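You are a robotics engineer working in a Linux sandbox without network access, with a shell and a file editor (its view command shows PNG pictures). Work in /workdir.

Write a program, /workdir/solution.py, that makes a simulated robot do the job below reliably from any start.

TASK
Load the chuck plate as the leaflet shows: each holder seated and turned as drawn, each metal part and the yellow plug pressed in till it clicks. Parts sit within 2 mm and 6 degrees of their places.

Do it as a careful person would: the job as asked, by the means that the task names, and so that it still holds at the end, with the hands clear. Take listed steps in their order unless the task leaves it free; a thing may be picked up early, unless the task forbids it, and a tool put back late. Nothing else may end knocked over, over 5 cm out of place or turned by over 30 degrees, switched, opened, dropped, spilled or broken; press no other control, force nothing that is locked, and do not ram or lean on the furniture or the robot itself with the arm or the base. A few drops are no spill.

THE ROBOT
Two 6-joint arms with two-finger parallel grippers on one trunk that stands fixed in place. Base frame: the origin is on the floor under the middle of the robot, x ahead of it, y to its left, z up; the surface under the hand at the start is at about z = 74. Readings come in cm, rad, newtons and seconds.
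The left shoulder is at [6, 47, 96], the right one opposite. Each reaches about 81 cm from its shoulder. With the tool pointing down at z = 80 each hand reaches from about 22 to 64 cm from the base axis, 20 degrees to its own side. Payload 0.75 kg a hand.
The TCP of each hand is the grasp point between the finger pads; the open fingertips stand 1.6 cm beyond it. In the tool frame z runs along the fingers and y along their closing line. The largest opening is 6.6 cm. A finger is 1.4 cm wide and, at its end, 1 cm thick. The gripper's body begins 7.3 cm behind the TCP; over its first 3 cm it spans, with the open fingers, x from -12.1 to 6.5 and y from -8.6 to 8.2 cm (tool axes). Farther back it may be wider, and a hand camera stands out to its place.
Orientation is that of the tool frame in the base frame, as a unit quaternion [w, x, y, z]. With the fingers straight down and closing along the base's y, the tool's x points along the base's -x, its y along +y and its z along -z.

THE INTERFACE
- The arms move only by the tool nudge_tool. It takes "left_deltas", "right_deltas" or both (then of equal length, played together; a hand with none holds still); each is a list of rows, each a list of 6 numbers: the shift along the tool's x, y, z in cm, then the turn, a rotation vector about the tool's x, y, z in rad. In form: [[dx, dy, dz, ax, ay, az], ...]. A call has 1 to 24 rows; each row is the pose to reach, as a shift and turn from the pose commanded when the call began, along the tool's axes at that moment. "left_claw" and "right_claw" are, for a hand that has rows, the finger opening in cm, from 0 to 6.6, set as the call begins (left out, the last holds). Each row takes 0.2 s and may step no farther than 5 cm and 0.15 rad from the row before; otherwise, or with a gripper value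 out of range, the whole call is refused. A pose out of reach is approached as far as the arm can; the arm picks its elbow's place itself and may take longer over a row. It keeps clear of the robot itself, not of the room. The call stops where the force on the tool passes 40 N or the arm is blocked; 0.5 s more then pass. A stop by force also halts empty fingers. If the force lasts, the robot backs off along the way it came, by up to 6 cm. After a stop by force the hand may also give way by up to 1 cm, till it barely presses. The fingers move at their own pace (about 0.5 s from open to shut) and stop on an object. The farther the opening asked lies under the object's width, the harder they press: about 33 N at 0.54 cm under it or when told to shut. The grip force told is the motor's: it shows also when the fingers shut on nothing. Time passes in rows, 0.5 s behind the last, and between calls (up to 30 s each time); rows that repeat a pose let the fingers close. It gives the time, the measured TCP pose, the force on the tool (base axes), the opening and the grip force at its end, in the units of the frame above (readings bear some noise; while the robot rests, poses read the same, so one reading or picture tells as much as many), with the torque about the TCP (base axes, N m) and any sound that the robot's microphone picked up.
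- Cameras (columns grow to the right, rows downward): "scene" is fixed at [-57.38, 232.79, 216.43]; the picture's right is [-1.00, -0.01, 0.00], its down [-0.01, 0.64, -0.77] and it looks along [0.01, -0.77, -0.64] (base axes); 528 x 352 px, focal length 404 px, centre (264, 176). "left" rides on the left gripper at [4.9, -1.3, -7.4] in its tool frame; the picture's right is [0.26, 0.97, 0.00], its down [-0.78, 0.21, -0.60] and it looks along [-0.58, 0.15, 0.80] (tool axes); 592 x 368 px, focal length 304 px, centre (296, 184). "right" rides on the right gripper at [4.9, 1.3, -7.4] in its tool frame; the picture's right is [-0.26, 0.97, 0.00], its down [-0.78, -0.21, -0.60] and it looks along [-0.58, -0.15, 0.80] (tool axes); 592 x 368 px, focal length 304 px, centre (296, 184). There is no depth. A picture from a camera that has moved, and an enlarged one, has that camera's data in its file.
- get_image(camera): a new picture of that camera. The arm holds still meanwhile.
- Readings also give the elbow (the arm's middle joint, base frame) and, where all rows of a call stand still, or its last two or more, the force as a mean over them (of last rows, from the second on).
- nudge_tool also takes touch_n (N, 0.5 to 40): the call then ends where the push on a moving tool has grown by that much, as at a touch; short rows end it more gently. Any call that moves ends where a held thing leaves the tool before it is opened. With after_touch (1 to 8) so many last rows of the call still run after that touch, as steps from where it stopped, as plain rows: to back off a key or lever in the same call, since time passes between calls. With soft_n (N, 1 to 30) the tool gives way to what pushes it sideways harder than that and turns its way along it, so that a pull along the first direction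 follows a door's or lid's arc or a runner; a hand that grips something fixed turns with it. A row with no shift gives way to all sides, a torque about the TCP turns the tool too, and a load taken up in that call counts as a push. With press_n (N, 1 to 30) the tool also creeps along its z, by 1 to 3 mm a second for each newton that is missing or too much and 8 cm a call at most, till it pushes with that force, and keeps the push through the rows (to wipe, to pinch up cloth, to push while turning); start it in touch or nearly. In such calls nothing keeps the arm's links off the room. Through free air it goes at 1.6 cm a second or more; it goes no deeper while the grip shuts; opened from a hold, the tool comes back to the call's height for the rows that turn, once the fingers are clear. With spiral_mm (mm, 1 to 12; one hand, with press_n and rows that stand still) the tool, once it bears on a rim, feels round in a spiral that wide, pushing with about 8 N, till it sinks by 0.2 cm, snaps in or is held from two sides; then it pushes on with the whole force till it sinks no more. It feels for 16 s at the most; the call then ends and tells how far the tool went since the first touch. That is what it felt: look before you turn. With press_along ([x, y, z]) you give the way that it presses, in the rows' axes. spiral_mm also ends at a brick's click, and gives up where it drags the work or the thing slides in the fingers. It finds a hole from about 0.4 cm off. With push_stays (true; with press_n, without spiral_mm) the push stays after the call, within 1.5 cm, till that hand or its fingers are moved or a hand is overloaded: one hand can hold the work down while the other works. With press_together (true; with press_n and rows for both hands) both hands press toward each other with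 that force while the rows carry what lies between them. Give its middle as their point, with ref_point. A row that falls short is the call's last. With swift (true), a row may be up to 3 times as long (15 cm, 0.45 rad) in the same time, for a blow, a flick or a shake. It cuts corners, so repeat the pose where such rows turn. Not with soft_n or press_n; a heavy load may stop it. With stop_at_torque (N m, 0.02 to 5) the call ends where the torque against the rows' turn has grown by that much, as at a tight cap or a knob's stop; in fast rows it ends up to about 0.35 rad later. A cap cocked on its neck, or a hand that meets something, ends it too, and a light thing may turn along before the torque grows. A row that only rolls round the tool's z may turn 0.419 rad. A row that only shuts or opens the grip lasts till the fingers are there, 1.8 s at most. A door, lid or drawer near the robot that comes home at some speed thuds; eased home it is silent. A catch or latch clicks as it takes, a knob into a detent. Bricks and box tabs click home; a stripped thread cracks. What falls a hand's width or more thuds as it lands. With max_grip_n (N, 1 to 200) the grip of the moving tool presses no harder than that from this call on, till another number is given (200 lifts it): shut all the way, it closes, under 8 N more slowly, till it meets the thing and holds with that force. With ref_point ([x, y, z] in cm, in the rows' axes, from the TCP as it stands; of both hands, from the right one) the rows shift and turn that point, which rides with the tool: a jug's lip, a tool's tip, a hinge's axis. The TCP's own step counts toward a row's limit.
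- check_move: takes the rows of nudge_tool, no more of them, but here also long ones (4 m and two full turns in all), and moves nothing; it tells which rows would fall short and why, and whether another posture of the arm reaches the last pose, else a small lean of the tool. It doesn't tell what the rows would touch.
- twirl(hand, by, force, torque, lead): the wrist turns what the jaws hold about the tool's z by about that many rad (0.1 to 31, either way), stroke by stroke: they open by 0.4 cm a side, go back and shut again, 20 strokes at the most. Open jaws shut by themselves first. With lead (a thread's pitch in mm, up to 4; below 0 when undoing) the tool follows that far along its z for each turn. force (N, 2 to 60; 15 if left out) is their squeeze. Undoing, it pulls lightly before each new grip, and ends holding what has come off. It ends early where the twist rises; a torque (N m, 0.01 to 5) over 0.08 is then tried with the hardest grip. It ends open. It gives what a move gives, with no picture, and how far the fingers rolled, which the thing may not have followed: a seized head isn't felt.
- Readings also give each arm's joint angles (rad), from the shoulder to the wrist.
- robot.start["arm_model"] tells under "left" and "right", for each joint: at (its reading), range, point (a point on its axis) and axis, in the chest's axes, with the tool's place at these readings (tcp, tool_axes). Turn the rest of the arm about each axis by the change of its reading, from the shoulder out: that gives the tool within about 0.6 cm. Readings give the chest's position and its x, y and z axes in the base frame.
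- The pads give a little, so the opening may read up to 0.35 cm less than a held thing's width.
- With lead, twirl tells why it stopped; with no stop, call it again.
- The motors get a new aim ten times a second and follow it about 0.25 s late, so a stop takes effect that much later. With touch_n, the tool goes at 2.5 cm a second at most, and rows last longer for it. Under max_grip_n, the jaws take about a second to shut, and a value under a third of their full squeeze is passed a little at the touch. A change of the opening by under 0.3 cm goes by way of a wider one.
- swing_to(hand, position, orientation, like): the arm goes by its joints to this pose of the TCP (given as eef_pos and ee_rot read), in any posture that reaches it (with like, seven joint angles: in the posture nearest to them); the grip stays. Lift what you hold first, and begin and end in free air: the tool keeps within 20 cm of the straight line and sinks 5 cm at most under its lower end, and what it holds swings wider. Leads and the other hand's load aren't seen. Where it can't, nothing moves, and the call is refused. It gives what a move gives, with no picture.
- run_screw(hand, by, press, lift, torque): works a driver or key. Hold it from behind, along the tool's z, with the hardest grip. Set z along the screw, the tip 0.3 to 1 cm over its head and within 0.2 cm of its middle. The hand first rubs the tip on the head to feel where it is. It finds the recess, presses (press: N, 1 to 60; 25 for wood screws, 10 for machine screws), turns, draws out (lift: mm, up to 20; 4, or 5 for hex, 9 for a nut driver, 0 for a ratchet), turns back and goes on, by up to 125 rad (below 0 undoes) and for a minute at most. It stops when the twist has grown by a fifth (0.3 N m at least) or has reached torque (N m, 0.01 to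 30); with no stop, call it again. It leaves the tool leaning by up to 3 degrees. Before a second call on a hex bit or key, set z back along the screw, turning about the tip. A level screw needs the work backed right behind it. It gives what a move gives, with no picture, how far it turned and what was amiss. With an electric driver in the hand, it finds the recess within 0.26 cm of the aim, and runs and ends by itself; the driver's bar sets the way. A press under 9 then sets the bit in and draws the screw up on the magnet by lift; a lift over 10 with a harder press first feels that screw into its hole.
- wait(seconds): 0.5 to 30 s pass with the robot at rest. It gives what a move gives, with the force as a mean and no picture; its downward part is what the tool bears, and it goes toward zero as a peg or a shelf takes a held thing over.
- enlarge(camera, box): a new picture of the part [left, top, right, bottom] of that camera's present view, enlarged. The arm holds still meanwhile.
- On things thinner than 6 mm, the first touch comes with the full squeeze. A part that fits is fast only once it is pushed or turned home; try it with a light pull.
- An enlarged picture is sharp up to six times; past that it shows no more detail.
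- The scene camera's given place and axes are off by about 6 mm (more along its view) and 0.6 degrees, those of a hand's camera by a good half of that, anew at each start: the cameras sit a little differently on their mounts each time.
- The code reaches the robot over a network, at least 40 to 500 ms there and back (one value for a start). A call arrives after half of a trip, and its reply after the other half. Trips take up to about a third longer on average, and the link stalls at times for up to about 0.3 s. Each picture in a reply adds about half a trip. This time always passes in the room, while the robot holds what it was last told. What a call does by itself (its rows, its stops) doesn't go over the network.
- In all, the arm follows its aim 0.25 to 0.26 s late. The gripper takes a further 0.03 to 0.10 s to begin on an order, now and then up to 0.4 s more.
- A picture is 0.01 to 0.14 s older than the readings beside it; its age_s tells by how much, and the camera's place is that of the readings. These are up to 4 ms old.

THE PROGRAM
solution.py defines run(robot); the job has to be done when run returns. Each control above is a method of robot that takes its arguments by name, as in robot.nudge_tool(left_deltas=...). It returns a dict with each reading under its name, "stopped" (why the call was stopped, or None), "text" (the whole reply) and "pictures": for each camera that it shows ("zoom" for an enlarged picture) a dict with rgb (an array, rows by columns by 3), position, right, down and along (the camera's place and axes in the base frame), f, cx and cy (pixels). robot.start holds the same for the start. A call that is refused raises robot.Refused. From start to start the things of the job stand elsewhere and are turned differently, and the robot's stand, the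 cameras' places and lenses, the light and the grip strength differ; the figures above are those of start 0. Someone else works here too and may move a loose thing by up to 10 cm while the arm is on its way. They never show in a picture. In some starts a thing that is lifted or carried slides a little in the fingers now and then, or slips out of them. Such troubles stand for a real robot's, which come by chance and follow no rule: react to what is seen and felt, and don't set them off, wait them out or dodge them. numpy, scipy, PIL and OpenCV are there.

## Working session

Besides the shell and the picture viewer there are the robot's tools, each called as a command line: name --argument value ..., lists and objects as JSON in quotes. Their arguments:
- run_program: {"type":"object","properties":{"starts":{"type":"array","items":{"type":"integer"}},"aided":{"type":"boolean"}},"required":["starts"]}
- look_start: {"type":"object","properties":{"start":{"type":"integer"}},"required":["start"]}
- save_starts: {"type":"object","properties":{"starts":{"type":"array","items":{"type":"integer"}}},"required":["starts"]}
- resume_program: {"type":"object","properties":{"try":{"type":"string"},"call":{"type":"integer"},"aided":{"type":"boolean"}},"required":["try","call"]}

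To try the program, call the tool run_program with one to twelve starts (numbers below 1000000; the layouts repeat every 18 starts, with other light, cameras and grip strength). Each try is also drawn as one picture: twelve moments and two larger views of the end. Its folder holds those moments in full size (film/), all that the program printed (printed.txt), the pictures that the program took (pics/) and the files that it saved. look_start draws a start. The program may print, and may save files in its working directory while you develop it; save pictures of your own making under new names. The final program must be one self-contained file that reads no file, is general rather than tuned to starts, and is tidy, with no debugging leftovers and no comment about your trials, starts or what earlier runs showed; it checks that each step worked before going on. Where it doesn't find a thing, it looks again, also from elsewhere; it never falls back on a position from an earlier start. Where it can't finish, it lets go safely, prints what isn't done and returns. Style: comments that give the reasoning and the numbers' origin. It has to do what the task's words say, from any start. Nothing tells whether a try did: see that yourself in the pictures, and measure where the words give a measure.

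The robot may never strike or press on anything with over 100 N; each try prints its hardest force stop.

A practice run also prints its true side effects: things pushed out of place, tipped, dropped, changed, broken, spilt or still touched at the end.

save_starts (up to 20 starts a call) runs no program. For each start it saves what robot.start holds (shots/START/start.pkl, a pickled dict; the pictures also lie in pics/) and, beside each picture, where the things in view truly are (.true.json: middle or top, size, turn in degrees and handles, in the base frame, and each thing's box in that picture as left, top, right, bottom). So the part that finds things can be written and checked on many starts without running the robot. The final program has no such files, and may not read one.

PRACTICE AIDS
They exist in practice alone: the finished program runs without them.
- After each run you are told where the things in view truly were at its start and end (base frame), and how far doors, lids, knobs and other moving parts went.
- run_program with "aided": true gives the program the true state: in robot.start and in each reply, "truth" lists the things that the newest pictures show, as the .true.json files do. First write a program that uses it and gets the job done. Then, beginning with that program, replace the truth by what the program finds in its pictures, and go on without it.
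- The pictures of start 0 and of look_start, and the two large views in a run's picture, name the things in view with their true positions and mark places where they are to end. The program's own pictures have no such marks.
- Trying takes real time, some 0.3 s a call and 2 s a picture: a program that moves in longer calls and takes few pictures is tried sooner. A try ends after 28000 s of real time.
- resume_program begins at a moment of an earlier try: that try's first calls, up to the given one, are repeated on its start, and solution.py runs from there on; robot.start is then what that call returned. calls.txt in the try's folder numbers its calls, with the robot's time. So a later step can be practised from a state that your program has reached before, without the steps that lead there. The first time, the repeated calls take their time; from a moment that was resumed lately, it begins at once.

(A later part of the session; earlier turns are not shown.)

```bash
cd /workdir && cat src/d_vision.py src/e_search.py
```

```text
# ----------------------------------------------------------------------------------------------
# Seeing.  The metal things mirror the table and the board, so their colours tell little, but
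# their edges are sharp.  A search tries many poses against maps of edges; a fit then draws the
# best ones onto the edges to a fraction of a pixel.
# ----------------------------------------------------------------------------------------------

DIRECTIONS = 12             # edges are sorted by direction, in steps of 15 degrees
RANDOM = np.random.default_rng(0)


class Picture:
    def __init__(self, data):
        self.rgb, self.focal = data['rgb'], data['f']
        self.centre = np.array([data['cx'], data['cy']]) - 0.5      # pixel 0 spans 0 to 1
        self.size = np.array(self.rgb.shape[1::-1])

    def tone(self):
        """The root of the colours, in which an edge in the shade is as strong as a lit one."""
        return cv2.GaussianBlur(np.sqrt(self.rgb.astype(np.float32) / 255), (0, 0), 0.7)

    def project(self, seen):
        return self.focal * seen[..., :2] / np.maximum(seen[..., 2:], 0.5) + self.centre

    def holds(self, pixels, margin=4):
        return ((pixels > margin) & (pixels < self.size - 1 - margin)).all(-1)


def across_edges(seen, tangents):
    """The normals in the picture of edges given in the camera's frame, scaled by foreshortening."""
    along = tangents[..., :2] - seen[..., :2] * tangents[..., 2:] / np.maximum(seen[..., 2:], 0.5)
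    return along[..., ::-1] * [-1, 1]


def direction_of(normals):
    return np.round(np.arctan2(normals[..., 1], normals[..., 0]) / np.pi * DIRECTIONS
                    ).astype(int) % DIRECTIONS


def first_met(eye, points, screens, swell=-0.03):
    """As Solids.entry, for a list of solids with their poses."""
    share = np.ones(len(points))
    for solids, T in screens:
        back = inverse(T)
        share = np.minimum(share, solids.entry(carry(back, eye), carry(back, points), swell))
    return share


def screens_of(bodies):
    return [(body.shape.solids, body.pose) for body in bodies]


class Shot:
    """The pictures that a hand's camera took from one pose: the whole view, then enlargements."""

    def __init__(self, arm, picture, other_arm):
        self.pictures = [Picture(picture)]
        self.pose, self.covariance = arm.camera()
        # The own fingers ride with the camera, so they are kept in its frame.
        self.fingers = [(solids, inverse(self.pose) @ T) for solids, T in arm.fingers()]
        self.others = other_arm.parts()
        self.maps = {}

    def sees(self, points, screens):
        """Which points nothing hides.  The robot's parts are taken 1.5 mm larger for safety."""
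        robot = [(solids, self.pose @ T) for solids, T in self.fingers] + self.others
        eye = self.pose[:3, 3]
        return np.minimum(first_met(eye, points, robot, 0.15), first_met(eye, points, screens)) >= 1

    def covers(self, points, screens, margin=4):
        """Which points lie in the whole view, with nothing in front of them."""
        seen, whole = carry(inverse(self.pose), points), self.pictures[0]
        covered = (seen[:, 2] > 2) & whole.holds(whole.project(seen), margin)
        covered[covered] = self.sees(points[covered], screens)
        return covered

    def edges(self, body, screens):
        """The numbers of the body's edge points that are in sight in the whole view."""
        some = body.shape.showing(carry(inverse(body.pose), self.pose[:3, 3]))
        return some[self.covers(carry(body.pose, body.shape.points[some]), screens)]

    def edge_map(self, tolerance):
        """For each direction and pixel, how much an edge there speaks for a pose.

        A clear edge within the tolerance counts about 0.7.  The mean of the surroundings is taken
        off, so that print and clutter count no more than a blank, or what the fingers hide.
        """
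        if tolerance not in self.maps:
            picture = self.pictures[0]
            tone = picture.tone()
            gx, gy = (cv2.Sobel(tone, -1, *order) / 8 for order in ((1, 0), (0, 1)))
            xx, yy, xy = (gx * gx).sum(2), (gy * gy).sum(2), (gx * gy).sum(2)
            strength, angle = np.sqrt(xx + yy), np.arctan2(2 * xy, xx - yy) / 2
            # The grain sets the median, and an edge is to stand well above it.
            strength = strength ** 2 / (strength ** 2 + (0.006 + 2 * np.median(strength)) ** 2)
            hidden = np.zeros(tone.shape[:2], np.uint8)
            for solids, T in self.fingers:
                for corners in solids.corners:
                    outline = picture.project(carry(T, corners)).astype(np.int32)
                    cv2.fillConvexPoly(hidden, cv2.convexHull(outline), 1)
            free = 1 - cv2.dilate(hidden, np.ones((15, 15), np.uint8))
            free[[0, -1]] = free[:, [0, -1]] = 0
            reach = cv2.getStructuringElement(cv2.MORPH_ELLIPSE, (2 * tolerance - 1,) * 2)
            layers = []
            for k in range(DIRECTIONS):
                match = free * strength * cv2.pow(np.cos(angle - k * np.pi / DIRECTIONS), 20)
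                match = cv2.GaussianBlur(cv2.dilate(match, reach), (0, 0), 0.5 * tolerance)
                layers.append(free * (match - cv2.blur(match, (12 * tolerance + 9,) * 2)))
            self.maps[tolerance] = np.array(layers, np.float16)
        return self.maps[tolerance]

    def evidence(self, edge_map, points, tangents, shifts):
        """The map's value at each edge point, for each shift of the points: (..., shifts)."""
        picture, back = self.pictures[0], inverse(self.pose)
        seen = carry(back, points).astype(np.float32)
        layer = direction_of(across_edges(seen, tangents @ back[:3, :3].T))
        shifts = (shifts @ back[:3, :3].T).astype(np.float32)
        scale = picture.focal / np.maximum(seen[..., 2:] + shifts[:, 2], 0.5)
        column, row = (np.clip((seen[..., k, None] + shifts[:, k]) * scale
                               + np.float32(picture.centre[k] + 0.5), 0, picture.size[k] - 1
                               ).astype(np.int32) for k in (0, 1))
        width, height = picture.size
        row += (layer * height).astype(np.int32)[..., None]
        return edge_map.take(row * int(width) + column).astype(np.float32)


def nearest_edges(tone, pixels, normals, reach):
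    """How far along each normal the picture's edge lies, and how clear it is (0 to 1)."""
    steps = np.arange(-reach - 1, reach + 1.01, 0.5)
    profile = 0
    for aside in (-1.2, 0, 1.2):                     # three parallel lines even out the grain
        at = pixels + aside * normals[:, ::-1] * [-1, 1]
        at = (at[:, None] + steps[:, None] * normals[:, None]).astype(np.float32)
        profile = profile + cv2.remap(tone, at, None, cv2.INTER_LINEAR,
                                      borderMode=cv2.BORDER_REPLICATE) / 3
    slope = norm(profile[:, 2:] - profile[:, :-2])
    left, middle, right, steps = slope[:, :-2], slope[:, 1:-1], slope[:, 2:], steps[2:-2]
    merit = ((middle >= right) & (middle > left)) * np.minimum(middle, 0.06) * np.exp(
        -(steps / reach) ** 2)
    best = np.arange(len(pixels)), merit.argmax(1)
    peak = 0.25 * (left - right)[best] / np.minimum((left - 2 * middle + right)[best], -1e-6)
    clear = np.clip((middle[best] - 0.006) / 0.03, 0, 1) * (merit[best] > 0)
    return steps[best[1]] + np.clip(peak, -0.25, 0.25), clear


def fit(shots, bodies, free, screens, reaches=(5, 4, 3, 2, 2, 1.5)):
    """Draws the bodies' edges onto those of the shots, by least squares.

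    `free` gives the prior covariance of each shot or body that may move.  Each of these gets
    `covariance` (afterwards) and `measured` (by the pictures alone).  Each body gets `seen`, the
    length of its edges in sight over all shots, and `found`, how much of that lies on an edge.
    """
    slots = {item: slice(6 * k, 6 * k + 6) for k, item in enumerate(free)}
    priors = {item: item.pose for item in free}
    tones = {picture: picture.tone() for shot in shots for picture in shot.pictures}
    for count, reach in enumerate(reaches):
        if count in (0, len(reaches) // 2):
            sight = {(shot, body): shot.edges(body, screens + screens_of(
                [other for other in bodies if other is not body]))
                for shot in shots for body in bodies}
        normal, pull = np.zeros((6 * len(free),) * 2), np.zeros(6 * len(free))
        for body in bodies:
            body.seen = body.found = 1e-6
        for (shot, body), some in sight.items():
            relative = inverse(shot.pose) @ body.pose
            for picture in shot.pictures[::-1]:      # each point counts in its largest picture
                seen = carry(relative, body.shape.points[some])
                inside = picture.holds(picture.project(seen))
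                used, seen, some = some[inside], seen[inside], some[~inside]
                if not len(used):
                    continue
                normals = across_edges(seen, body.shape.tangents[used] @ relative[:3, :3].T)
                lengths, normals = body.shape.lengths[used] * norm(normals), unit(normals)
                pixels_per_cm = picture.focal / seen[:, 2]
                # Roundings and small errors of the shapes take up more pixels in a close view.
                blur = np.sqrt(1 + (np.median(pixels_per_cm) / 30) ** 2)
                offsets, clear = nearest_edges(tones[picture], picture.project(seen), normals,
                                               reach * blur)
                body.seen += lengths.sum()
                body.found += (lengths * np.minimum(2 * clear, 1))[np.abs(offsets) < blur].sum()
                # About eight pixels of an edge make one measurement that is good to half a pixel.
                weights = (clear * np.minimum(lengths * pixels_per_cm / 8, 1) / (0.5 * blur) ** 2
                           / (1 + (offsets / (0.3 * reach * blur)) ** 2))
                slopes = pixels_per_cm[:, None] * np.c_[
                    normals, -(normals * seen[:, :2]).sum(1) / seen[:, 2]] @ shot.pose[:3, :3].T
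                points, rows = carry(shot.pose, seen), np.zeros((len(used), len(pull)))
                for item, sign in ((body, 1), (shot, -1)):
                    if item in free:
                        rows[:, slots[item]] = sign * np.c_[
                            slopes, np.cross(points - item.pose[:3, 3], slopes)]
                normal += rows.T @ (rows * weights[:, None])
                pull += rows.T @ (weights * offsets)
        for item, slot in slots.items():
            item.measured = inverse(normal[slot, slot] + 1e-4 * np.eye(6))
            normal[slot, slot] += inverse(free[item])
            pull[slot] += inverse(free[item]) @ step_between(item.pose, priors[item])
        covariance = inverse(normal)
        for item, slot in slots.items():
            item.pose = stepped(item.pose, (covariance @ pull)[slot])
            item.covariance = covariance[slot, slot]


def home_in(merit, start, covariance, count=1500):
    """The best pose near `start`, by sampling ever more narrowly round the best samples so far."""
    steps, information = RANDOM.multivariate_normal(np.zeros(6), covariance, count), inverse(covariance)
    for shrink, tolerance in ((0.3, 5), (0.2, 5), (0.12, 3), (0.08, 3), (0.04, 2), (0.02, 2)):
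        merits = merit(stepped(start, steps), tolerance)
        merits -= 0.01 * np.abs(merits).max() * ((steps @ information) * steps).sum(1) / 2
        best = steps[np.argsort(-merits)[:count // 60]]
        steps = best[RANDOM.integers(len(best), size=count)] + RANDOM.multivariate_normal(
            np.zeros(6), shrink ** 2 * covariance + 0.2 * np.cov(best.T), count)
        steps[:len(best)] = best
    return stepped(start, best[0])


# ----------------------------------------------------------------------------------------------
# Searching for things in shots whose cameras are tied to the board.
# ----------------------------------------------------------------------------------------------

TABLE = Solids([box(200, 200, (TABLE_Z - 30, TABLE_Z))])
HALF_TURN = pose(axes=about(EZ, np.pi))     # every loose thing looks and fits the same after this


def grid(*spans):
    return np.array(list(itertools.product(*spans)), float)


def yaws(span=360, step=15):
    return about(EZ, np.arange(0, span, step) * DEG)


# The ways to rest on a flat face: upright, upside down, and on either side.
RESTING = np.vstack([yaws(180), yaws(180) @ about(EX, np.pi),
                     yaws() @ about(EY, np.pi / 2), yaws() @ about(EX, np.pi / 2)])
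# All other ways, as when a thing leans on another.
LEANING = np.vstack([yaws(360, 20) @ about(EY, tilt * DEG) @ spin for tilt in (20, 40, 60, 80, 105)
                     for spin in yaws(180, 22.5)])


def difference(A, B):
    """The distance and the angle between two poses of a loose thing."""
    steps = step_between(A, np.array([B, B @ HALF_TURN]))
    return norm(steps[0, :3]), norm(steps[:, 3:]).min()


def gaps(points, obstacles, within=3.0):
    """The least distance of each set of points from the obstacles, which are solids with poses."""
    least = np.full(points.shape[:-2], within)
    for solids, T in obstacles:
        least = np.minimum(least, solids.gaps(carry(inverse(T), points), within).min(-1))
    return least


class Search:
    """Looks among those edges in the shots that the known bodies do not account for."""

    def __init__(self, shots, known):
        self.shots, self.known, self.screens, self.maps = shots, known, screens_of(known), {}

    def know(self, body):
        self.known = self.known + [body]
        self.screens = screens_of(self.known)
        self.maps = {key: self.without([body], *key, layers) for key, layers in self.maps.items()}

    def edge_map(self, shot, tolerance):
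        if (shot, tolerance) not in self.maps:
            self.maps[shot, tolerance] = self.without(self.known, shot, tolerance,
                                                      shot.edge_map(tolerance))
        return self.maps[shot, tolerance]

    def without(self, bodies, shot, tolerance, layers):
        """An edge map in which the bodies' own edges count for nothing."""
        whole, layers = shot.pictures[0], layers.copy()
        taken = np.zeros(layers.shape, np.uint8)
        for body in bodies:
            T, some = inverse(shot.pose) @ body.pose, shot.edges(body, self.screens)
            seen, tangents = carry(T, body.shape.points[some]), body.shape.tangents[some] @ T[:3, :3].T
            layer = direction_of(across_edges(seen, tangents))
            for share, beside in itertools.product((-1 / 3, 0, 1 / 3), (-1, 0, 1)):
                pixels = whole.project(seen + share * body.shape.lengths[some, None] * tangents)
                column, row = np.clip(pixels.round().astype(int), 0, whole.size - 1).T
                taken[(layer + beside) % DIRECTIONS, row, column] = 1
        reach = cv2.getStructuringElement(cv2.MORPH_ELLIPSE, (2 * tolerance + 3,) * 2)
        taken = np.array([cv2.dilate(layer, reach) for layer in taken], bool)
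        layers[taken] = np.minimum(layers[taken], 0)
        return layers

    def ground(self, places):
        """The points on the table, or on what is known to stand on it, below the places."""
        places = places * [1, 1, 0] + TABLE_Z * EZ
        above = places.mean(0) + 2000 * EZ
        return places + np.outer(1 - first_met(above, places, self.screens, 0), 2000 * EZ)

    def sweep(self, shape, turns, places, count, tile=8.0):
        """Tries the shape in each turn on each place; yields the best poses, spot by spot."""
        rises = -(shape.corners @ turns[:, 2].T).min(0)
        merits = np.zeros((len(turns), len(places)), np.float32)
        tiles = np.floor(places[:, :2] / tile) @ [1000, 1]
        for shot in self.shots:
            covered = shot.covers(places + 8 * EZ, self.screens, -20) | shot.covers(places + 2 * EZ, self.screens)
            for number in np.unique(tiles[covered]):
                some = covered & (tiles == number)
                middle = places[some].mean(0)
                eyes = (shot.pose[:3, 3] - middle - 3 * EZ) @ turns
                picked, lengths = shape.sketch(eyes, 40)
                points = carry(pose(middle + np.outer(rises, EZ), turns), shape.points[picked])
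                merits[:, some] += lengths[:, None] * shot.evidence(
                    self.edge_map(shot, 5), points, shape.tangents[picked] @ turns.swapaxes(1, 2),
                    places[some] - middle).sum(1)
        for _ in range(count):
            near = np.nonzero(norm((places - places[merits.max(0).argmax()])[:, :2]) < 2.5)[0]
            rivals = []
            for k in np.argsort(-merits[:, near].max(1))[:40]:
                guess = pose(places[near[merits[k, near].argmax()]] + rises[k] * EZ, turns[k])
                if len(rivals) < 4 and all(difference(guess, T)[1] > 35 * DEG for T in rivals):
                    rivals.append(guess)
            merits[:, near] = -np.inf
            yield rivals

    def merit(self, shape, near):
        """A function that rates poses close to `near`."""
        views = []
        for shot in self.shots:
            [some], [length] = shape.sketch(carry(inverse(near), shot.pose[None, :3, 3]), 60)
            some = some[shot.covers(carry(near, shape.points[some]), self.screens)]
            if len(some) > 6:
                views.append((shot, shape.points[some], shape.tangents[some], length))
        # The mean over all edges in sight, but a few cm of them cannot make it high.
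        total = 20 + sum(length * len(points) for _, points, _, length in views)
        return lambda poses, tolerance: sum((length / total * shot.evidence(
            self.edge_map(shot, tolerance), carry(poses, points),
            tangents @ poses[:, :3, :3].swapaxes(1, 2), np.zeros((1, 3))).sum((1, 2))
            for shot, points, tangents, length in views), np.zeros(len(poses)))

    def refine(self, shape, guess, spread):
        """A body at the best pose near the guess, with its merit."""
        body = Body(shape, home_in(self.merit(shape, guess), guess, spread, 360))
        fit(self.shots, [body], {body: spread / 3}, self.screens, (3, 2, 2, 1.5))
        body.merit = self.merit(shape, body.pose)(body.pose[None], 2)[0]
        return body

    def colour(self, shape, at):
        """The median colour of a shape's faces over all shots."""
        colours, inner = [np.zeros((1, 3))], carry(at, 0.75 * shape.points[::4])
        for shot in self.shots:
            whole, seen = shot.pictures[0], inner[shot.covers(inner, self.screens)]
            column, row = whole.project(carry(inverse(shot.pose), seen)).round().astype(int).T
            colours.append(whole.rgb[row, column])
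        return np.median(np.vstack(colours), axis=0)

    def gap(self, kind, at):
        """How far a thing floats over its footing.  The board's solids lack their bores."""
        points = carry(at, kind.skin)
        points = points[norm((points[:, None] - BORES)[..., :2]).min(1) > 1.2]
        return gaps(points, self.screens + [(TABLE, pose())])

    def best_of(self, kind, guesses):
        """The thing that the guesses lead to, if its edges, colour and footing all agree."""
        shape, flat, loose = kind.shape, doubt([0.5, 0.5, 0.1], [1, 1, 8]), doubt(0.4, 7)
        bodies = [self.refine(shape, guess, flat if np.abs(guess[2, :3]).max() > 0.999 else loose)
                  for guess in guesses
                  if self.gap(kind, guess) > -2 and kind.coloured(self.colour(shape, guess))]
        if not bodies or max(body.merit for body in bodies) < 0.12:
            return None
        # A holder looks much the same a quarter turn on, and a part upside down.
        twin = about(EZ, np.pi / 2) if kind is HOLDER else about(EX, np.pi)
        for axes, spread in ((np.eye(3), loose), (twin, loose / 9), (np.eye(3), loose)):
            best = max(bodies, key=lambda body: body.merit)
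            bodies.append(self.refine(shape, best.pose @ pose(axes=axes), spread))
        best = max(bodies, key=lambda body: body.merit)
        best.kind = kind
        DEBUG(self, best)
        # True matches have a merit of 0.24 or more and about 0.75 of their edges found.
        if (best.merit > 0.2 and best.found > max(0.62 * best.seen, 30)
                and abs(self.gap(kind, best.pose)) < 0.6
                and kind.coloured(self.colour(shape, best.pose))):
            return best

    def busy_spots(self, places, count):
        """The places above which most edges are left unexplained."""
        points, total, views = places + 4 * EZ, 0, 1
        for shot in self.shots:
            whole = shot.pictures[0]
            busy = cv2.blur((self.edge_map(shot, 2) > 0.35).mean(0), (25, 25)).clip(0)
            pixels = whole.project(carry(inverse(shot.pose), points)).round().astype(int)
            column, row = np.clip(pixels, 0, whole.size - 1).T
            covered = shot.covers(points, self.screens)
            total, views = total + covered * np.sqrt(busy[row, column]), views + covered
        merits = total / views * (gaps(points[:, None], self.screens) > 2)
        for _ in range(count):
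            spot = places[merits.argmax()]
            merits[norm((places - spot)[:, :2]) < 5] = -1
            yield spot

    def sockets(self, kind):
        """Yields the likeliest pose in a bore or a holder, where a sweep would pass it over."""
        if kind in SEATS:
            groups = [pose(bore + SEATS[kind] * EZ, yaws(180)) for bore in BORES]
        else:
            groups = [in_holder(kind, body.pose[None]) for body in self.known if body.kind is HOLDER]
        rated = [(merit, T) for poses in groups
                 for merit, T in zip(self.merit(kind.shape, poses[0])(poses, 3), poses)]
        yield [T for merit, T in sorted(rated, key=lambda pair: -pair[0])[:1] if merit > 0.15]

    def things(self, wanted, places):
        """Finds as many as it can of the wanted things, a list of kinds: first at rest, then leaning."""
        wanted, found = list(wanted), []

        def gather(guess):
            for kind in sorted(set(wanted), key=KINDS.index):
                for guesses in guess(kind):
                    body = self.best_of(kind, guesses)
                    if body:
                        self.know(body)
                        found.append(body)
                        wanted.remove(kind)
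                    if kind not in wanted:
                        break

        gather(lambda kind: self.sweep(kind.shape, RESTING, self.ground(places), 10))
        for _ in range(len(wanted)):
            gather(self.sockets)
        steps, turns = np.arange(-3, 3.1), np.vstack([RESTING, LEANING])
        for x, y, _ in self.busy_spots(places, 6) if wanted else ():
            near = grid(x + steps, y + steps, [TABLE_Z, 0, 1.5, 3, 4.9])
            gather(lambda kind: self.sweep(kind.shape, turns, near, 1))
        return found

    def leaflet(self, shape):
        """The leaflet's stand behind the board, or None."""
        places = grid(np.arange(22, 50.0), np.arange(-30, 31.0), [TABLE_Z])
        guesses = self.sweep(shape, about(EZ, np.arange(-40, 41, 2) * DEG), places, 3)
        best = max((self.refine(shape, rivals[0], doubt([0.7, 0.7, 0.05], [0.3, 0.3, 1.5]))
                    for rivals in guesses), key=lambda body: body.merit)
        DEBUG(self, best)
        return best if best.found > max(0.5 * best.seen, 50) else None


def slit_faces(at):
    """Points on the slit block's two broad faces: (face, half, across, along)."""
    points = grid([1, -1], [1, -1], np.arange(-1.8, 1.9, 0.12), np.arange(0.3, 4.8, 0.1))
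    points = np.c_[points[:, 0] * (PART_X + 0.05), points[:, 2], points[:, 1] * points[:, 3]]
    return carry(at, points).reshape(2, 2, 31, -1, 3)


def slit_marks(shot, at, screens):
    """How strongly the upper and the lower half of the block show stripes at the slits' pitch."""
    face = slit_faces(at)[int(carry(inverse(at), shot.pose[:3, 3])[0] < 0)]
    if not shot.covers(face.reshape(-1, 3), screens).all():
        return np.zeros(2)
    seen = carry(inverse(shot.pose), face.reshape(62, -1, 3))
    picture = [picture for picture in shot.pictures if picture.holds(picture.project(seen)).all()][-1]
    values = cv2.remap(picture.tone(), picture.project(seen).astype(np.float32), None, cv2.INTER_LINEAR)
    # Differences along the block take out its shading, and the window its ends.
    slopes = np.diff(values.reshape(2, 31, -1, 3).mean((1, 3)))
    wave = np.exp(2j * np.pi * 0.1 / SLIT_PITCH * np.arange(slopes.shape[1]))
    return np.abs(slopes @ (wave * np.hanning(len(wave)))) ** 2


def DEBUG(*a): pass
def NOTE(*a): pass
def MOVED(*a): pass
def SAW(*a): pass
def CHECKPOINT(*a): pass
def PLANNED(*a): pass
```

```bash
cd /workdir && grep -v "reg \|refit " runs/027_start1/trace.txt | awk -F'[# ]' '$2>=180 && $2<=260' | cut -c1-200 | head -150
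```

```text
#180 RESTS [-0.03 0.02 -0.20|-0.4 -0.2 -0.1]
#180 CHECKPOINT cpu 133
#180 PLAN comb 7.2 [r4.9 30>30 b0.90>1.09 e1.63>0.99@1,4]
#180 route right 4.95 2 5 burden [0.58 0.59]
#181    mv r 4 t440 q [0.28 1.42 1.34] off [0.01 -0.02 -0.06|-0.3 0.2 0.2] F [ 3.  1. -5.] b0.54 w 6.58 
#182    mv r 13 t444 q [0.4  1.57 1.02] off [-0.02 0.11 -0.05|-0.0 0.3 0.4] F [0. 0. 5.] b0.57 w 6.58 
#183    mv r 13 t447 q [0.49 1.7  0.73] off [-0.11 -0.05 -0.14|-0.1 0.1 0.3] F [-0. -0.  5.] b0.59 w 6.58 
#185    mv r 8 t449 q [0.58 1.68 0.67] off [0.08 -0.07 -0.01|0.0 0.0 -0.1] F [-9. -0.  4.] b0.61 w 6.58 
#187    mv r 7 t452 q [0.64 1.64 0.63] off [0.09 -0.03 0.02|0.3 0.1 0.1] F [-11.  -1.   5.] b0.63 w 6.58 
#187 tool err [0.00 -0.08 -0.01|-0.2 -0.2 -0.0]
#188    mv r 1 t453 q [0.64 1.65 0.62] off [0.05 0.01 0.05|0.2 -0.0 -0.4] F [14.  0. -3.] b0.63 w 4.88 [0. 0. 0.]
#189    mv r 16 t457 q [0.52 1.62 0.73] off [0.26 -0.02 0.16|-0.1 -0.3 -0.4] F [  4.  -1. -15.] b0.89 w 4.88 
#190 in hand True 4.88 [-0.00 0.03 0.01|0.1 0.6 0.2]
#190 route right 5.10 2 3 burden [0.89 1.08]
#191    mv r 21 t462 q [0.64 0.92 1.13] off [-0.10 0.21 -0.08|0.3 -0.1 -0.1] F [-20.  -0.  -9.] b1.03 w 4.88 
#192    mv r 5 t464 q [0.76 0.92 1.  ] off [0.10 0.26 0.29|0.8 -0.6 -0.0] F [-8. -0. -2.] b1.08 w 4.88 
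#194    mv r 6 t466 q [0.76 0.99 0.94] off [-0.15 -0.05 -0.24|0.2 -0.0 0.3] F [ 3. -0. -1.] b1.08 w 4.88 
#195 hover err [-0.11 -0.06 -0.25|0.2 0.1 0.3] True
#196    mv r 7 t468 q [0.77 0.99 0.94] off [-0.01 -0.14 0.17|0.0 0.0 0.2] F [-15.  -0.   1.] b1.08 w 4.88 [-0. -0. -4.]
#196 sink 4 [-0.01 -0.14 2.40|0.0 0.0 0.2]
#197    mv r 4 t469 q [0.78 1.   0.93] off [-0.32 -0.03 -0.53|-0.5 0.4 0.2] F [-6. -0. -2.] b1.08 w 4.88 [-0. -0. -4.]
#197 sink 4 [-0.34 -0.04 1.26|-0.5 0.4 0.2]
#198    mv r 9 t472 q [0.78 1.01 0.91] off [-0.21 0.06 0.48|0.2 0.7 -0.5] F [-1.  1.  8.] b1.08 w 4.88 [-0. -0. -4.]
#198 sink 4 [-0.22 0.07 1.15|0.2 0.7 -0.5]
#199    mv r 2 t473 q [0.78 1.01 0.9 ] off [-0.18 0.11 0.58|0.4 0.7 -0.6] F [ 6. -0. 11.] b1.08 w 4.88 [-0. -0. -8.]
#199 sink 8 [-0.20 0.12 1.14|0.4 0.8 -0.6]
#200    mv r 2 t474 q [0.78 1.02 0.89] off [-0.19 0.08 0.60|0.6 0.7 -0.9] F [15.  0. 13.] b1.08 w 4.88 [ -0.  -0. -12.]
#200 sink 12 [-0.20 0.10 1.14|0.6 0.7 -0.9]
#201    mv r 2 t475 q [0.78 1.01 0.91] off [-0.31 0.06 0.56|0.2 1.0 -0.8] F [-5.  2. 11.] b1.08 w 4.88 [ -0.  -0. -16.]
#201 sink 16 [-0.33 0.06 1.11|0.3 1.0 -0.8]
#202    mv r 2 t476 q [0.78 1.01 0.91] off [-0.33 -0.02 0.56|-0.0 0.8 -0.7] F [ 1.  0. 15.] b1.08 w 4.85 [ -0.  -0. -20.]
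#202 sink 20 [-0.35 -0.01 1.07|-0.0 0.9 -0.7]
#203    mv r 2 t477 q [0.78 1.01 0.91] off [-0.35 -0.12 0.36|-0.4 0.9 -0.6] F [ 1.  2. 20.] b1.08 w 4.90 [ -0.  -0. -24.]
#203 sink 24 [-0.37 -0.13 0.83|-0.4 0.9 -0.6]
#204    mv r 3 t478 q [0.78 1.03 0.9 ] off [-0.44 -0.41 -0.11|-0.7 1.3 -0.5] F [ 6.  1. 19.] b1.08 w 4.89 [ -0.  -0. -24.]
#204 sink 24 [-0.47 -0.42 0.12|-0.7 1.3 -0.6]
#205    mv r 3 t479 q [0.79 1.03 0.91] off [-0.48 -0.48 -0.19|-1.4 1.4 -0.4] F [-10.   2.  20.] b1.08 w 4.90 [ -0.  -0. -24.]
#205 sink 24 [-0.51 -0.51 -0.20|-1.4 1.5 -0.5]
#206    mv r 2 t480 q [0.8  1.02 0.92] off [-0.45 -0.45 -0.27|-1.4 1.9 -0.6] F [ 1. -0. 21.] b1.08 w 4.90 [ -0.  -0. -24.]
#206 sink 24 [-0.49 -0.48 -0.27|-1.4 1.9 -0.6]
#207    mv r 2 t481 q [0.8  1.02 0.92] off [-0.47 -0.47 -0.29|-1.6 1.7 -0.6] F [12.  1. 20.] b1.08 w 4.90 [ -0.  -0. -28.]
#207 sink 28 [-0.51 -0.51 -0.30|-1.6 1.7 -0.6]
#208 placed False [-0.41 -0.04 1.15|0.1 2.0 -0.9]
#209    mv r 7 t484 q [0.8  0.96 1.  ] off [-0.20 -0.13 -0.49|-0.6 0.2 -0.3] F [ -2.   0. -11.] b1.08 w 4.90 
#210    mv r 4 t486 q [0.8  0.94 0.99] off [0.09 0.19 0.26|0.4 -0.3 0.1] F [ 7. -1. -7.] b1.09 w 4.90 
#211 hover err [0.05 0.59 0.48|5.2 0.7 0.9] True
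#212    mv r 10 t489 q [0.84 0.84 1.1 ] off [0.08 0.00 0.16|-0.1 0.0 -0.0] F [-12.  -1.  -5.] b1.10 w 4.90 
#213 hover err [0.05 0.05 0.16|-0.0 0.0 0.0] True
#214    mv r 4 t491 q [0.84 0.87 1.09] off [-0.23 -0.16 -0.27|-0.4 0.3 0.4] F [-17.   1.  -4.] b1.09 w 4.90 [-0. -0. -4.]
#214 sink 4 [-0.24 -0.16 2.36|-0.4 0.3 0.4]
#215    mv r 7 t493 q [0.85 0.89 1.06] off [-0.33 -0.06 -0.44|-0.4 0.4 -0.0] F [-4.  1. -2.] b1.10 w 4.90 [-0. -0. -4.]
#215 sink 4 [-0.33 -0.05 1.31|-0.4 0.4 -0.1]
#216    mv r 8 t495 q [0.85 0.9  1.04] off [-0.27 0.01 0.46|0.2 0.7 -0.1] F [10. -0.  9.] b1.10 w 4.90 [-0. -0. -4.]
#216 sink 4 [-0.27 0.01 1.18|0.2 0.7 -0.1]
#217    mv r 2 t496 q [0.85 0.9  1.03] off [-0.21 0.10 0.57|0.6 0.5 -0.2] F [-2.  1. 10.] b1.10 w 4.90 [-0. -0. -8.]
#217 sink 8 [-0.20 0.10 1.16|0.6 0.5 -0.2]
#218    mv r 2 t497 q [0.85 0.9  1.03] off [-0.22 0.11 0.59|0.6 0.4 -0.3] F [ 8. -0. 12.] b1.10 w 4.90 [ -0.  -0. -12.]
#218 sink 12 [-0.21 0.11 1.16|0.6 0.4 -0.3]
#219    mv r 2 t498 q [0.85 0.9  1.03] off [-0.23 0.08 0.58|0.4 0.6 -0.6] F [ 4.  2. 12.] b1.10 w 4.90 [ -0.  -0. -16.]
#219 sink 16 [-0.22 0.08 1.15|0.4 0.6 -0.6]
#220    mv r 2 t499 q [0.85 0.9  1.03] off [-0.26 0.05 0.57|0.3 0.7 -0.8] F [12.  0. 18.] b1.10 w 4.90 [ -0.  -0. -20.]
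#220 sink 20 [-0.25 0.05 1.13|0.3 0.7 -0.8]
#221    mv r 2 t500 q [0.85 0.9  1.04] off [-0.31 -0.04 0.47|-0.0 0.8 -0.7] F [ 4.  2. 19.] b1.10 w 4.90 [ -0.  -0. -24.]
#221 sink 24 [-0.30 -0.04 1.01|-0.0 0.8 -0.7]
#222    mv r 2 t501 q [0.85 0.91 1.03] off [-0.37 -0.20 0.07|-0.6 -0.0 0.8] F [16.  2. 25.] b1.09 w 4.90 [ -0.  -0. -28.]
#222 sink 28 [-0.38 -0.20 0.46|-0.6 -0.0 0.8]
#223    mv r 4 t503 q [0.85 0.91 1.03] off [-0.41 -0.12 0.34|-0.2 0.2 1.0] F [20.  2. 28.] b1.09 w 4.90 [ -0.  -0. -28.]
#223 sink 28 [-0.43 -0.12 0.34|-0.2 0.2 1.0]
#224 placed False [-0.38 -0.01 1.20|0.3 0.6 0.3]
#225    mv r 8 t506 q [0.86 0.85 1.11] off [-0.01 -0.19 -0.61|-0.6 0.5 -0.2] F [22. -0. -9.] b1.10 w 4.90 
#226    mv r 3 t507 q [0.86 0.83 1.1 ] off [0.05 0.05 0.11|0.3 -0.2 0.0] F [10. -1. -7.] b1.10 w 4.90 
#227 hover err [0.04 0.12 0.13|2.7 -0.0 0.3] True
#228    mv r 10 t510 q [0.9  0.74 1.18] off [0.09 0.01 0.12|0.1 0.2 0.1] F [-26.   0.  -7.] b1.11 w 4.90 
#229 hover err [0.09 0.02 0.13|0.1 0.3 0.3] True
#230    mv r 7 t512 q [0.89 0.79 1.15] off [-0.21 -0.26 -0.50|-0.6 0.3 0.1] F [12.  0. -9.] b1.11 w 4.90 [-0. -0. -4.]
#230 sink 4 [-0.21 -0.25 2.10|-0.6 0.3 0.1]
#231    mv r 9 t515 q [0.9  0.8  1.13] off [-0.30 -0.15 -0.31|-0.6 0.4 0.3] F [ 5. -0.  2.] b1.11 w 4.90 [-0. -0. -4.]
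#231 sink 4 [-0.30 -0.13 1.18|-0.6 0.4 0.3]
#232    mv r 7 t516 q [0.9  0.81 1.12] off [-0.20 -0.05 0.59|-0.0 0.4 0.1] F [ 8. -1. 12.] b1.11 w 4.90 [-0. -0. -4.]
#232 sink 4 [-0.20 -0.05 1.17|-0.0 0.4 0.1]
#233    mv r 2 t518 q [0.89 0.83 1.1 ] off [-0.21 -0.07 0.59|0.5 0.3 -0.0] F [13. -1. 13.] b1.11 w 4.90 [-0. -0. -8.]
#233 sink 8 [-0.21 -0.07 1.17|0.5 0.3 -0.1]
#234    mv r 2 t518 q [0.89 0.82 1.1 ] off [-0.21 -0.06 0.59|0.2 0.1 -0.2] F [ 8. -1. 12.] b1.11 w 4.90 [ -0.  -0. -12.]
#234 sink 12 [-0.21 -0.06 1.17|0.2 0.1 -0.2]
#235    mv r 2 t520 q [0.9  0.82 1.11] off [-0.21 -0.06 0.59|0.1 0.2 -0.2] F [ 6. -0. 16.] b1.11 w 4.90 [ -0.  -0. -16.]
#235 sink 16 [-0.21 -0.06 1.16|0.1 0.2 -0.2]
#236    mv r 2 t520 q [0.9  0.82 1.11] off [-0.21 -0.06 0.60|0.1 0.2 -0.2] F [ 7.  1. 16.] b1.11 w 4.90 [ -0.  -0. -20.]
#236 sink 20 [-0.21 -0.06 1.16|0.1 0.2 -0.2]
#237    mv r 2 t522 q [0.9  0.82 1.11] off [-0.22 -0.07 0.59|-0.0 0.3 -0.2] F [-10.   2.  18.] b1.11 w 4.90 [ -0.  -0. -24.]
#237 sink 24 [-0.22 -0.07 1.14|0.0 0.3 -0.2]
#238    mv r 2 t523 q [0.9  0.81 1.12] off [-0.22 -0.06 0.59|-0.1 0.3 -0.2] F [-1.  1. 24.] b1.11 w 4.90 [ -0.  -0. -28.]
#238 sink 28 [-0.21 -0.06 1.13|-0.1 0.4 -0.2]
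#239 placed False [-0.22 0.05 1.24|-0.2 0.6 -0.2]
#240    mv r 8 t525 q [0.9  0.75 1.19] off [-0.06 -0.10 -0.21|-0.5 -0.1 -0.0] F [ -4.   0. -10.] b1.11 w 4.90 
#241    mv r 2 t526 q [0.9  0.75 1.19] off [-0.11 0.02 -0.08|-0.0 0.2 -0.3] F [-1. -0. -9.] b1.11 w 4.90 
#242 hover err [-0.12 0.08 -0.14|-0.0 1.0 -0.0] True
#243    mv r 2 t528 q [0.9  0.75 1.19] off [0.13 0.00 0.07|0.1 -0.2 0.0] F [ -8.   0. -12.] b1.11 w 4.90 
#244 hover err [0.10 0.00 0.05|-0.3 0.3 0.2] True
#245   TEXT stopped in row 11 (right hand): the force on the tool passed its limit at 40 N (the readings are from after the stop); the commanded pose is now the measured one
#245    mv r 14 t530 q [0.9  0.78 1.16] off [-0.19 0.03 -0.27|-0.2 0.5 0.2] F [-4.  0. -2.] b1.11 w 4.90 [-0. -0. -4.]
#245 PRINT the right arm: stopped in row 11 (right hand): the force on the tool passed its limit at 40 N (the readings are from after the stop); the commanded pose is now the measured one
#245 route right 1.21 1 1 burden [1.11 1.11]
#246    mv r 4 t532 q [0.89 0.66 1.26] off [0.13 0.19 1.00|0.5 -0.3 0.1] F [ -4.   0. -12.] b1.11 w 4.90 
#248    mv r 12 t535 q [0.9  0.77 1.16] off [-0.08 -0.04 -1.00|-0.3 0.3 -0.2] F [ 2. -0. -0.] b1.11 w 4.90 
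#249 hover err [-0.07 -0.05 -1.04|-0.4 0.3 -0.2] True
#250    mv r 5 t537 q [0.9  0.76 1.18] off [-0.23 -0.18 -0.75|-0.5 0.3 0.3] F [ -4.   0. -11.] b1.11 w 4.90 
#251 hover err [-0.25 -0.17 -0.72|-0.6 0.6 0.6] True
#252    mv r 4 t539 q [0.9  0.74 1.2 ] off [-0.07 -0.01 -0.00|-0.2 0.1 -0.0] F [-11.  -0. -10.] b1.11 w 4.90 
#253 hover err [-0.08 -0.00 -0.01|-0.3 0.4 0.0] True
#254    mv r 12 t542 q [0.9  0.78 1.15] off [-0.13 -0.10 -0.54|-0.3 0.3 -0.1] F [22.  0. -7.] b1.11 w 4.90 [-0. -0. -4.]
#254 sink 4 [-0.13 -0.09 1.93|-0.3 0.3 -0.1]
#255    mv r 9 t544 q [0.91 0.8  1.13] off [-0.15 0.04 -0.18|0.1 0.1 0.6] F [13. -0.  8.] b1.11 w 4.90 [-0. -0. -4.]
#255 sink 4 [-0.16 0.04 1.15|0.1 0.1 0.6]
#256    mv r 6 t546 q [0.9  0.81 1.11] off [-0.06 0.10 0.54|0.6 -0.3 0.4] F [10. -0. 13.] b1.11 w 4.90 [-0. -0. -4.]
#256 sink 4 [-0.07 0.09 1.10|0.6 -0.3 0.4]
#257    mv r 2 t547 q [0.9  0.81 1.11] off [-0.06 0.08 0.59|0.3 -0.2 0.2] F [-16.   1.   7.] b1.11 w 4.90 [-0. -0. -8.]
#257 sink 8 [-0.07 0.08 1.09|0.3 -0.2 0.2]
#258    mv r 2 t548 q [0.9  0.81 1.12] off [-0.06 0.09 0.58|0.2 -0.3 0.2] F [-1.  1. 13.] b1.11 w 4.90 [ -0.  -0. -12.]
#258 sink 12 [-0.07 0.09 1.08|0.2 -0.3 0.2]
#259    mv r 2 t549 q [0.9  0.81 1.11] off [-0.05 0.09 0.58|0.3 -0.2 0.2] F [-3. -0. 14.] b1.11 w 4.90 [ -0.  -0. -16.]
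#259 sink 16 [-0.06 0.09 1.07|0.3 -0.2 0.2]
#260    mv r 2 t550 q [0.9  0.81 1.11] off [-0.06 0.09 0.58|0.5 -0.2 0.2] F [ 4.  0. 17.] b1.11 w 4.90 [ -0.  -0. -20.]
#260 sink 20 [-0.07 0.09 1.06|0.5 -0.2 0.2]
```

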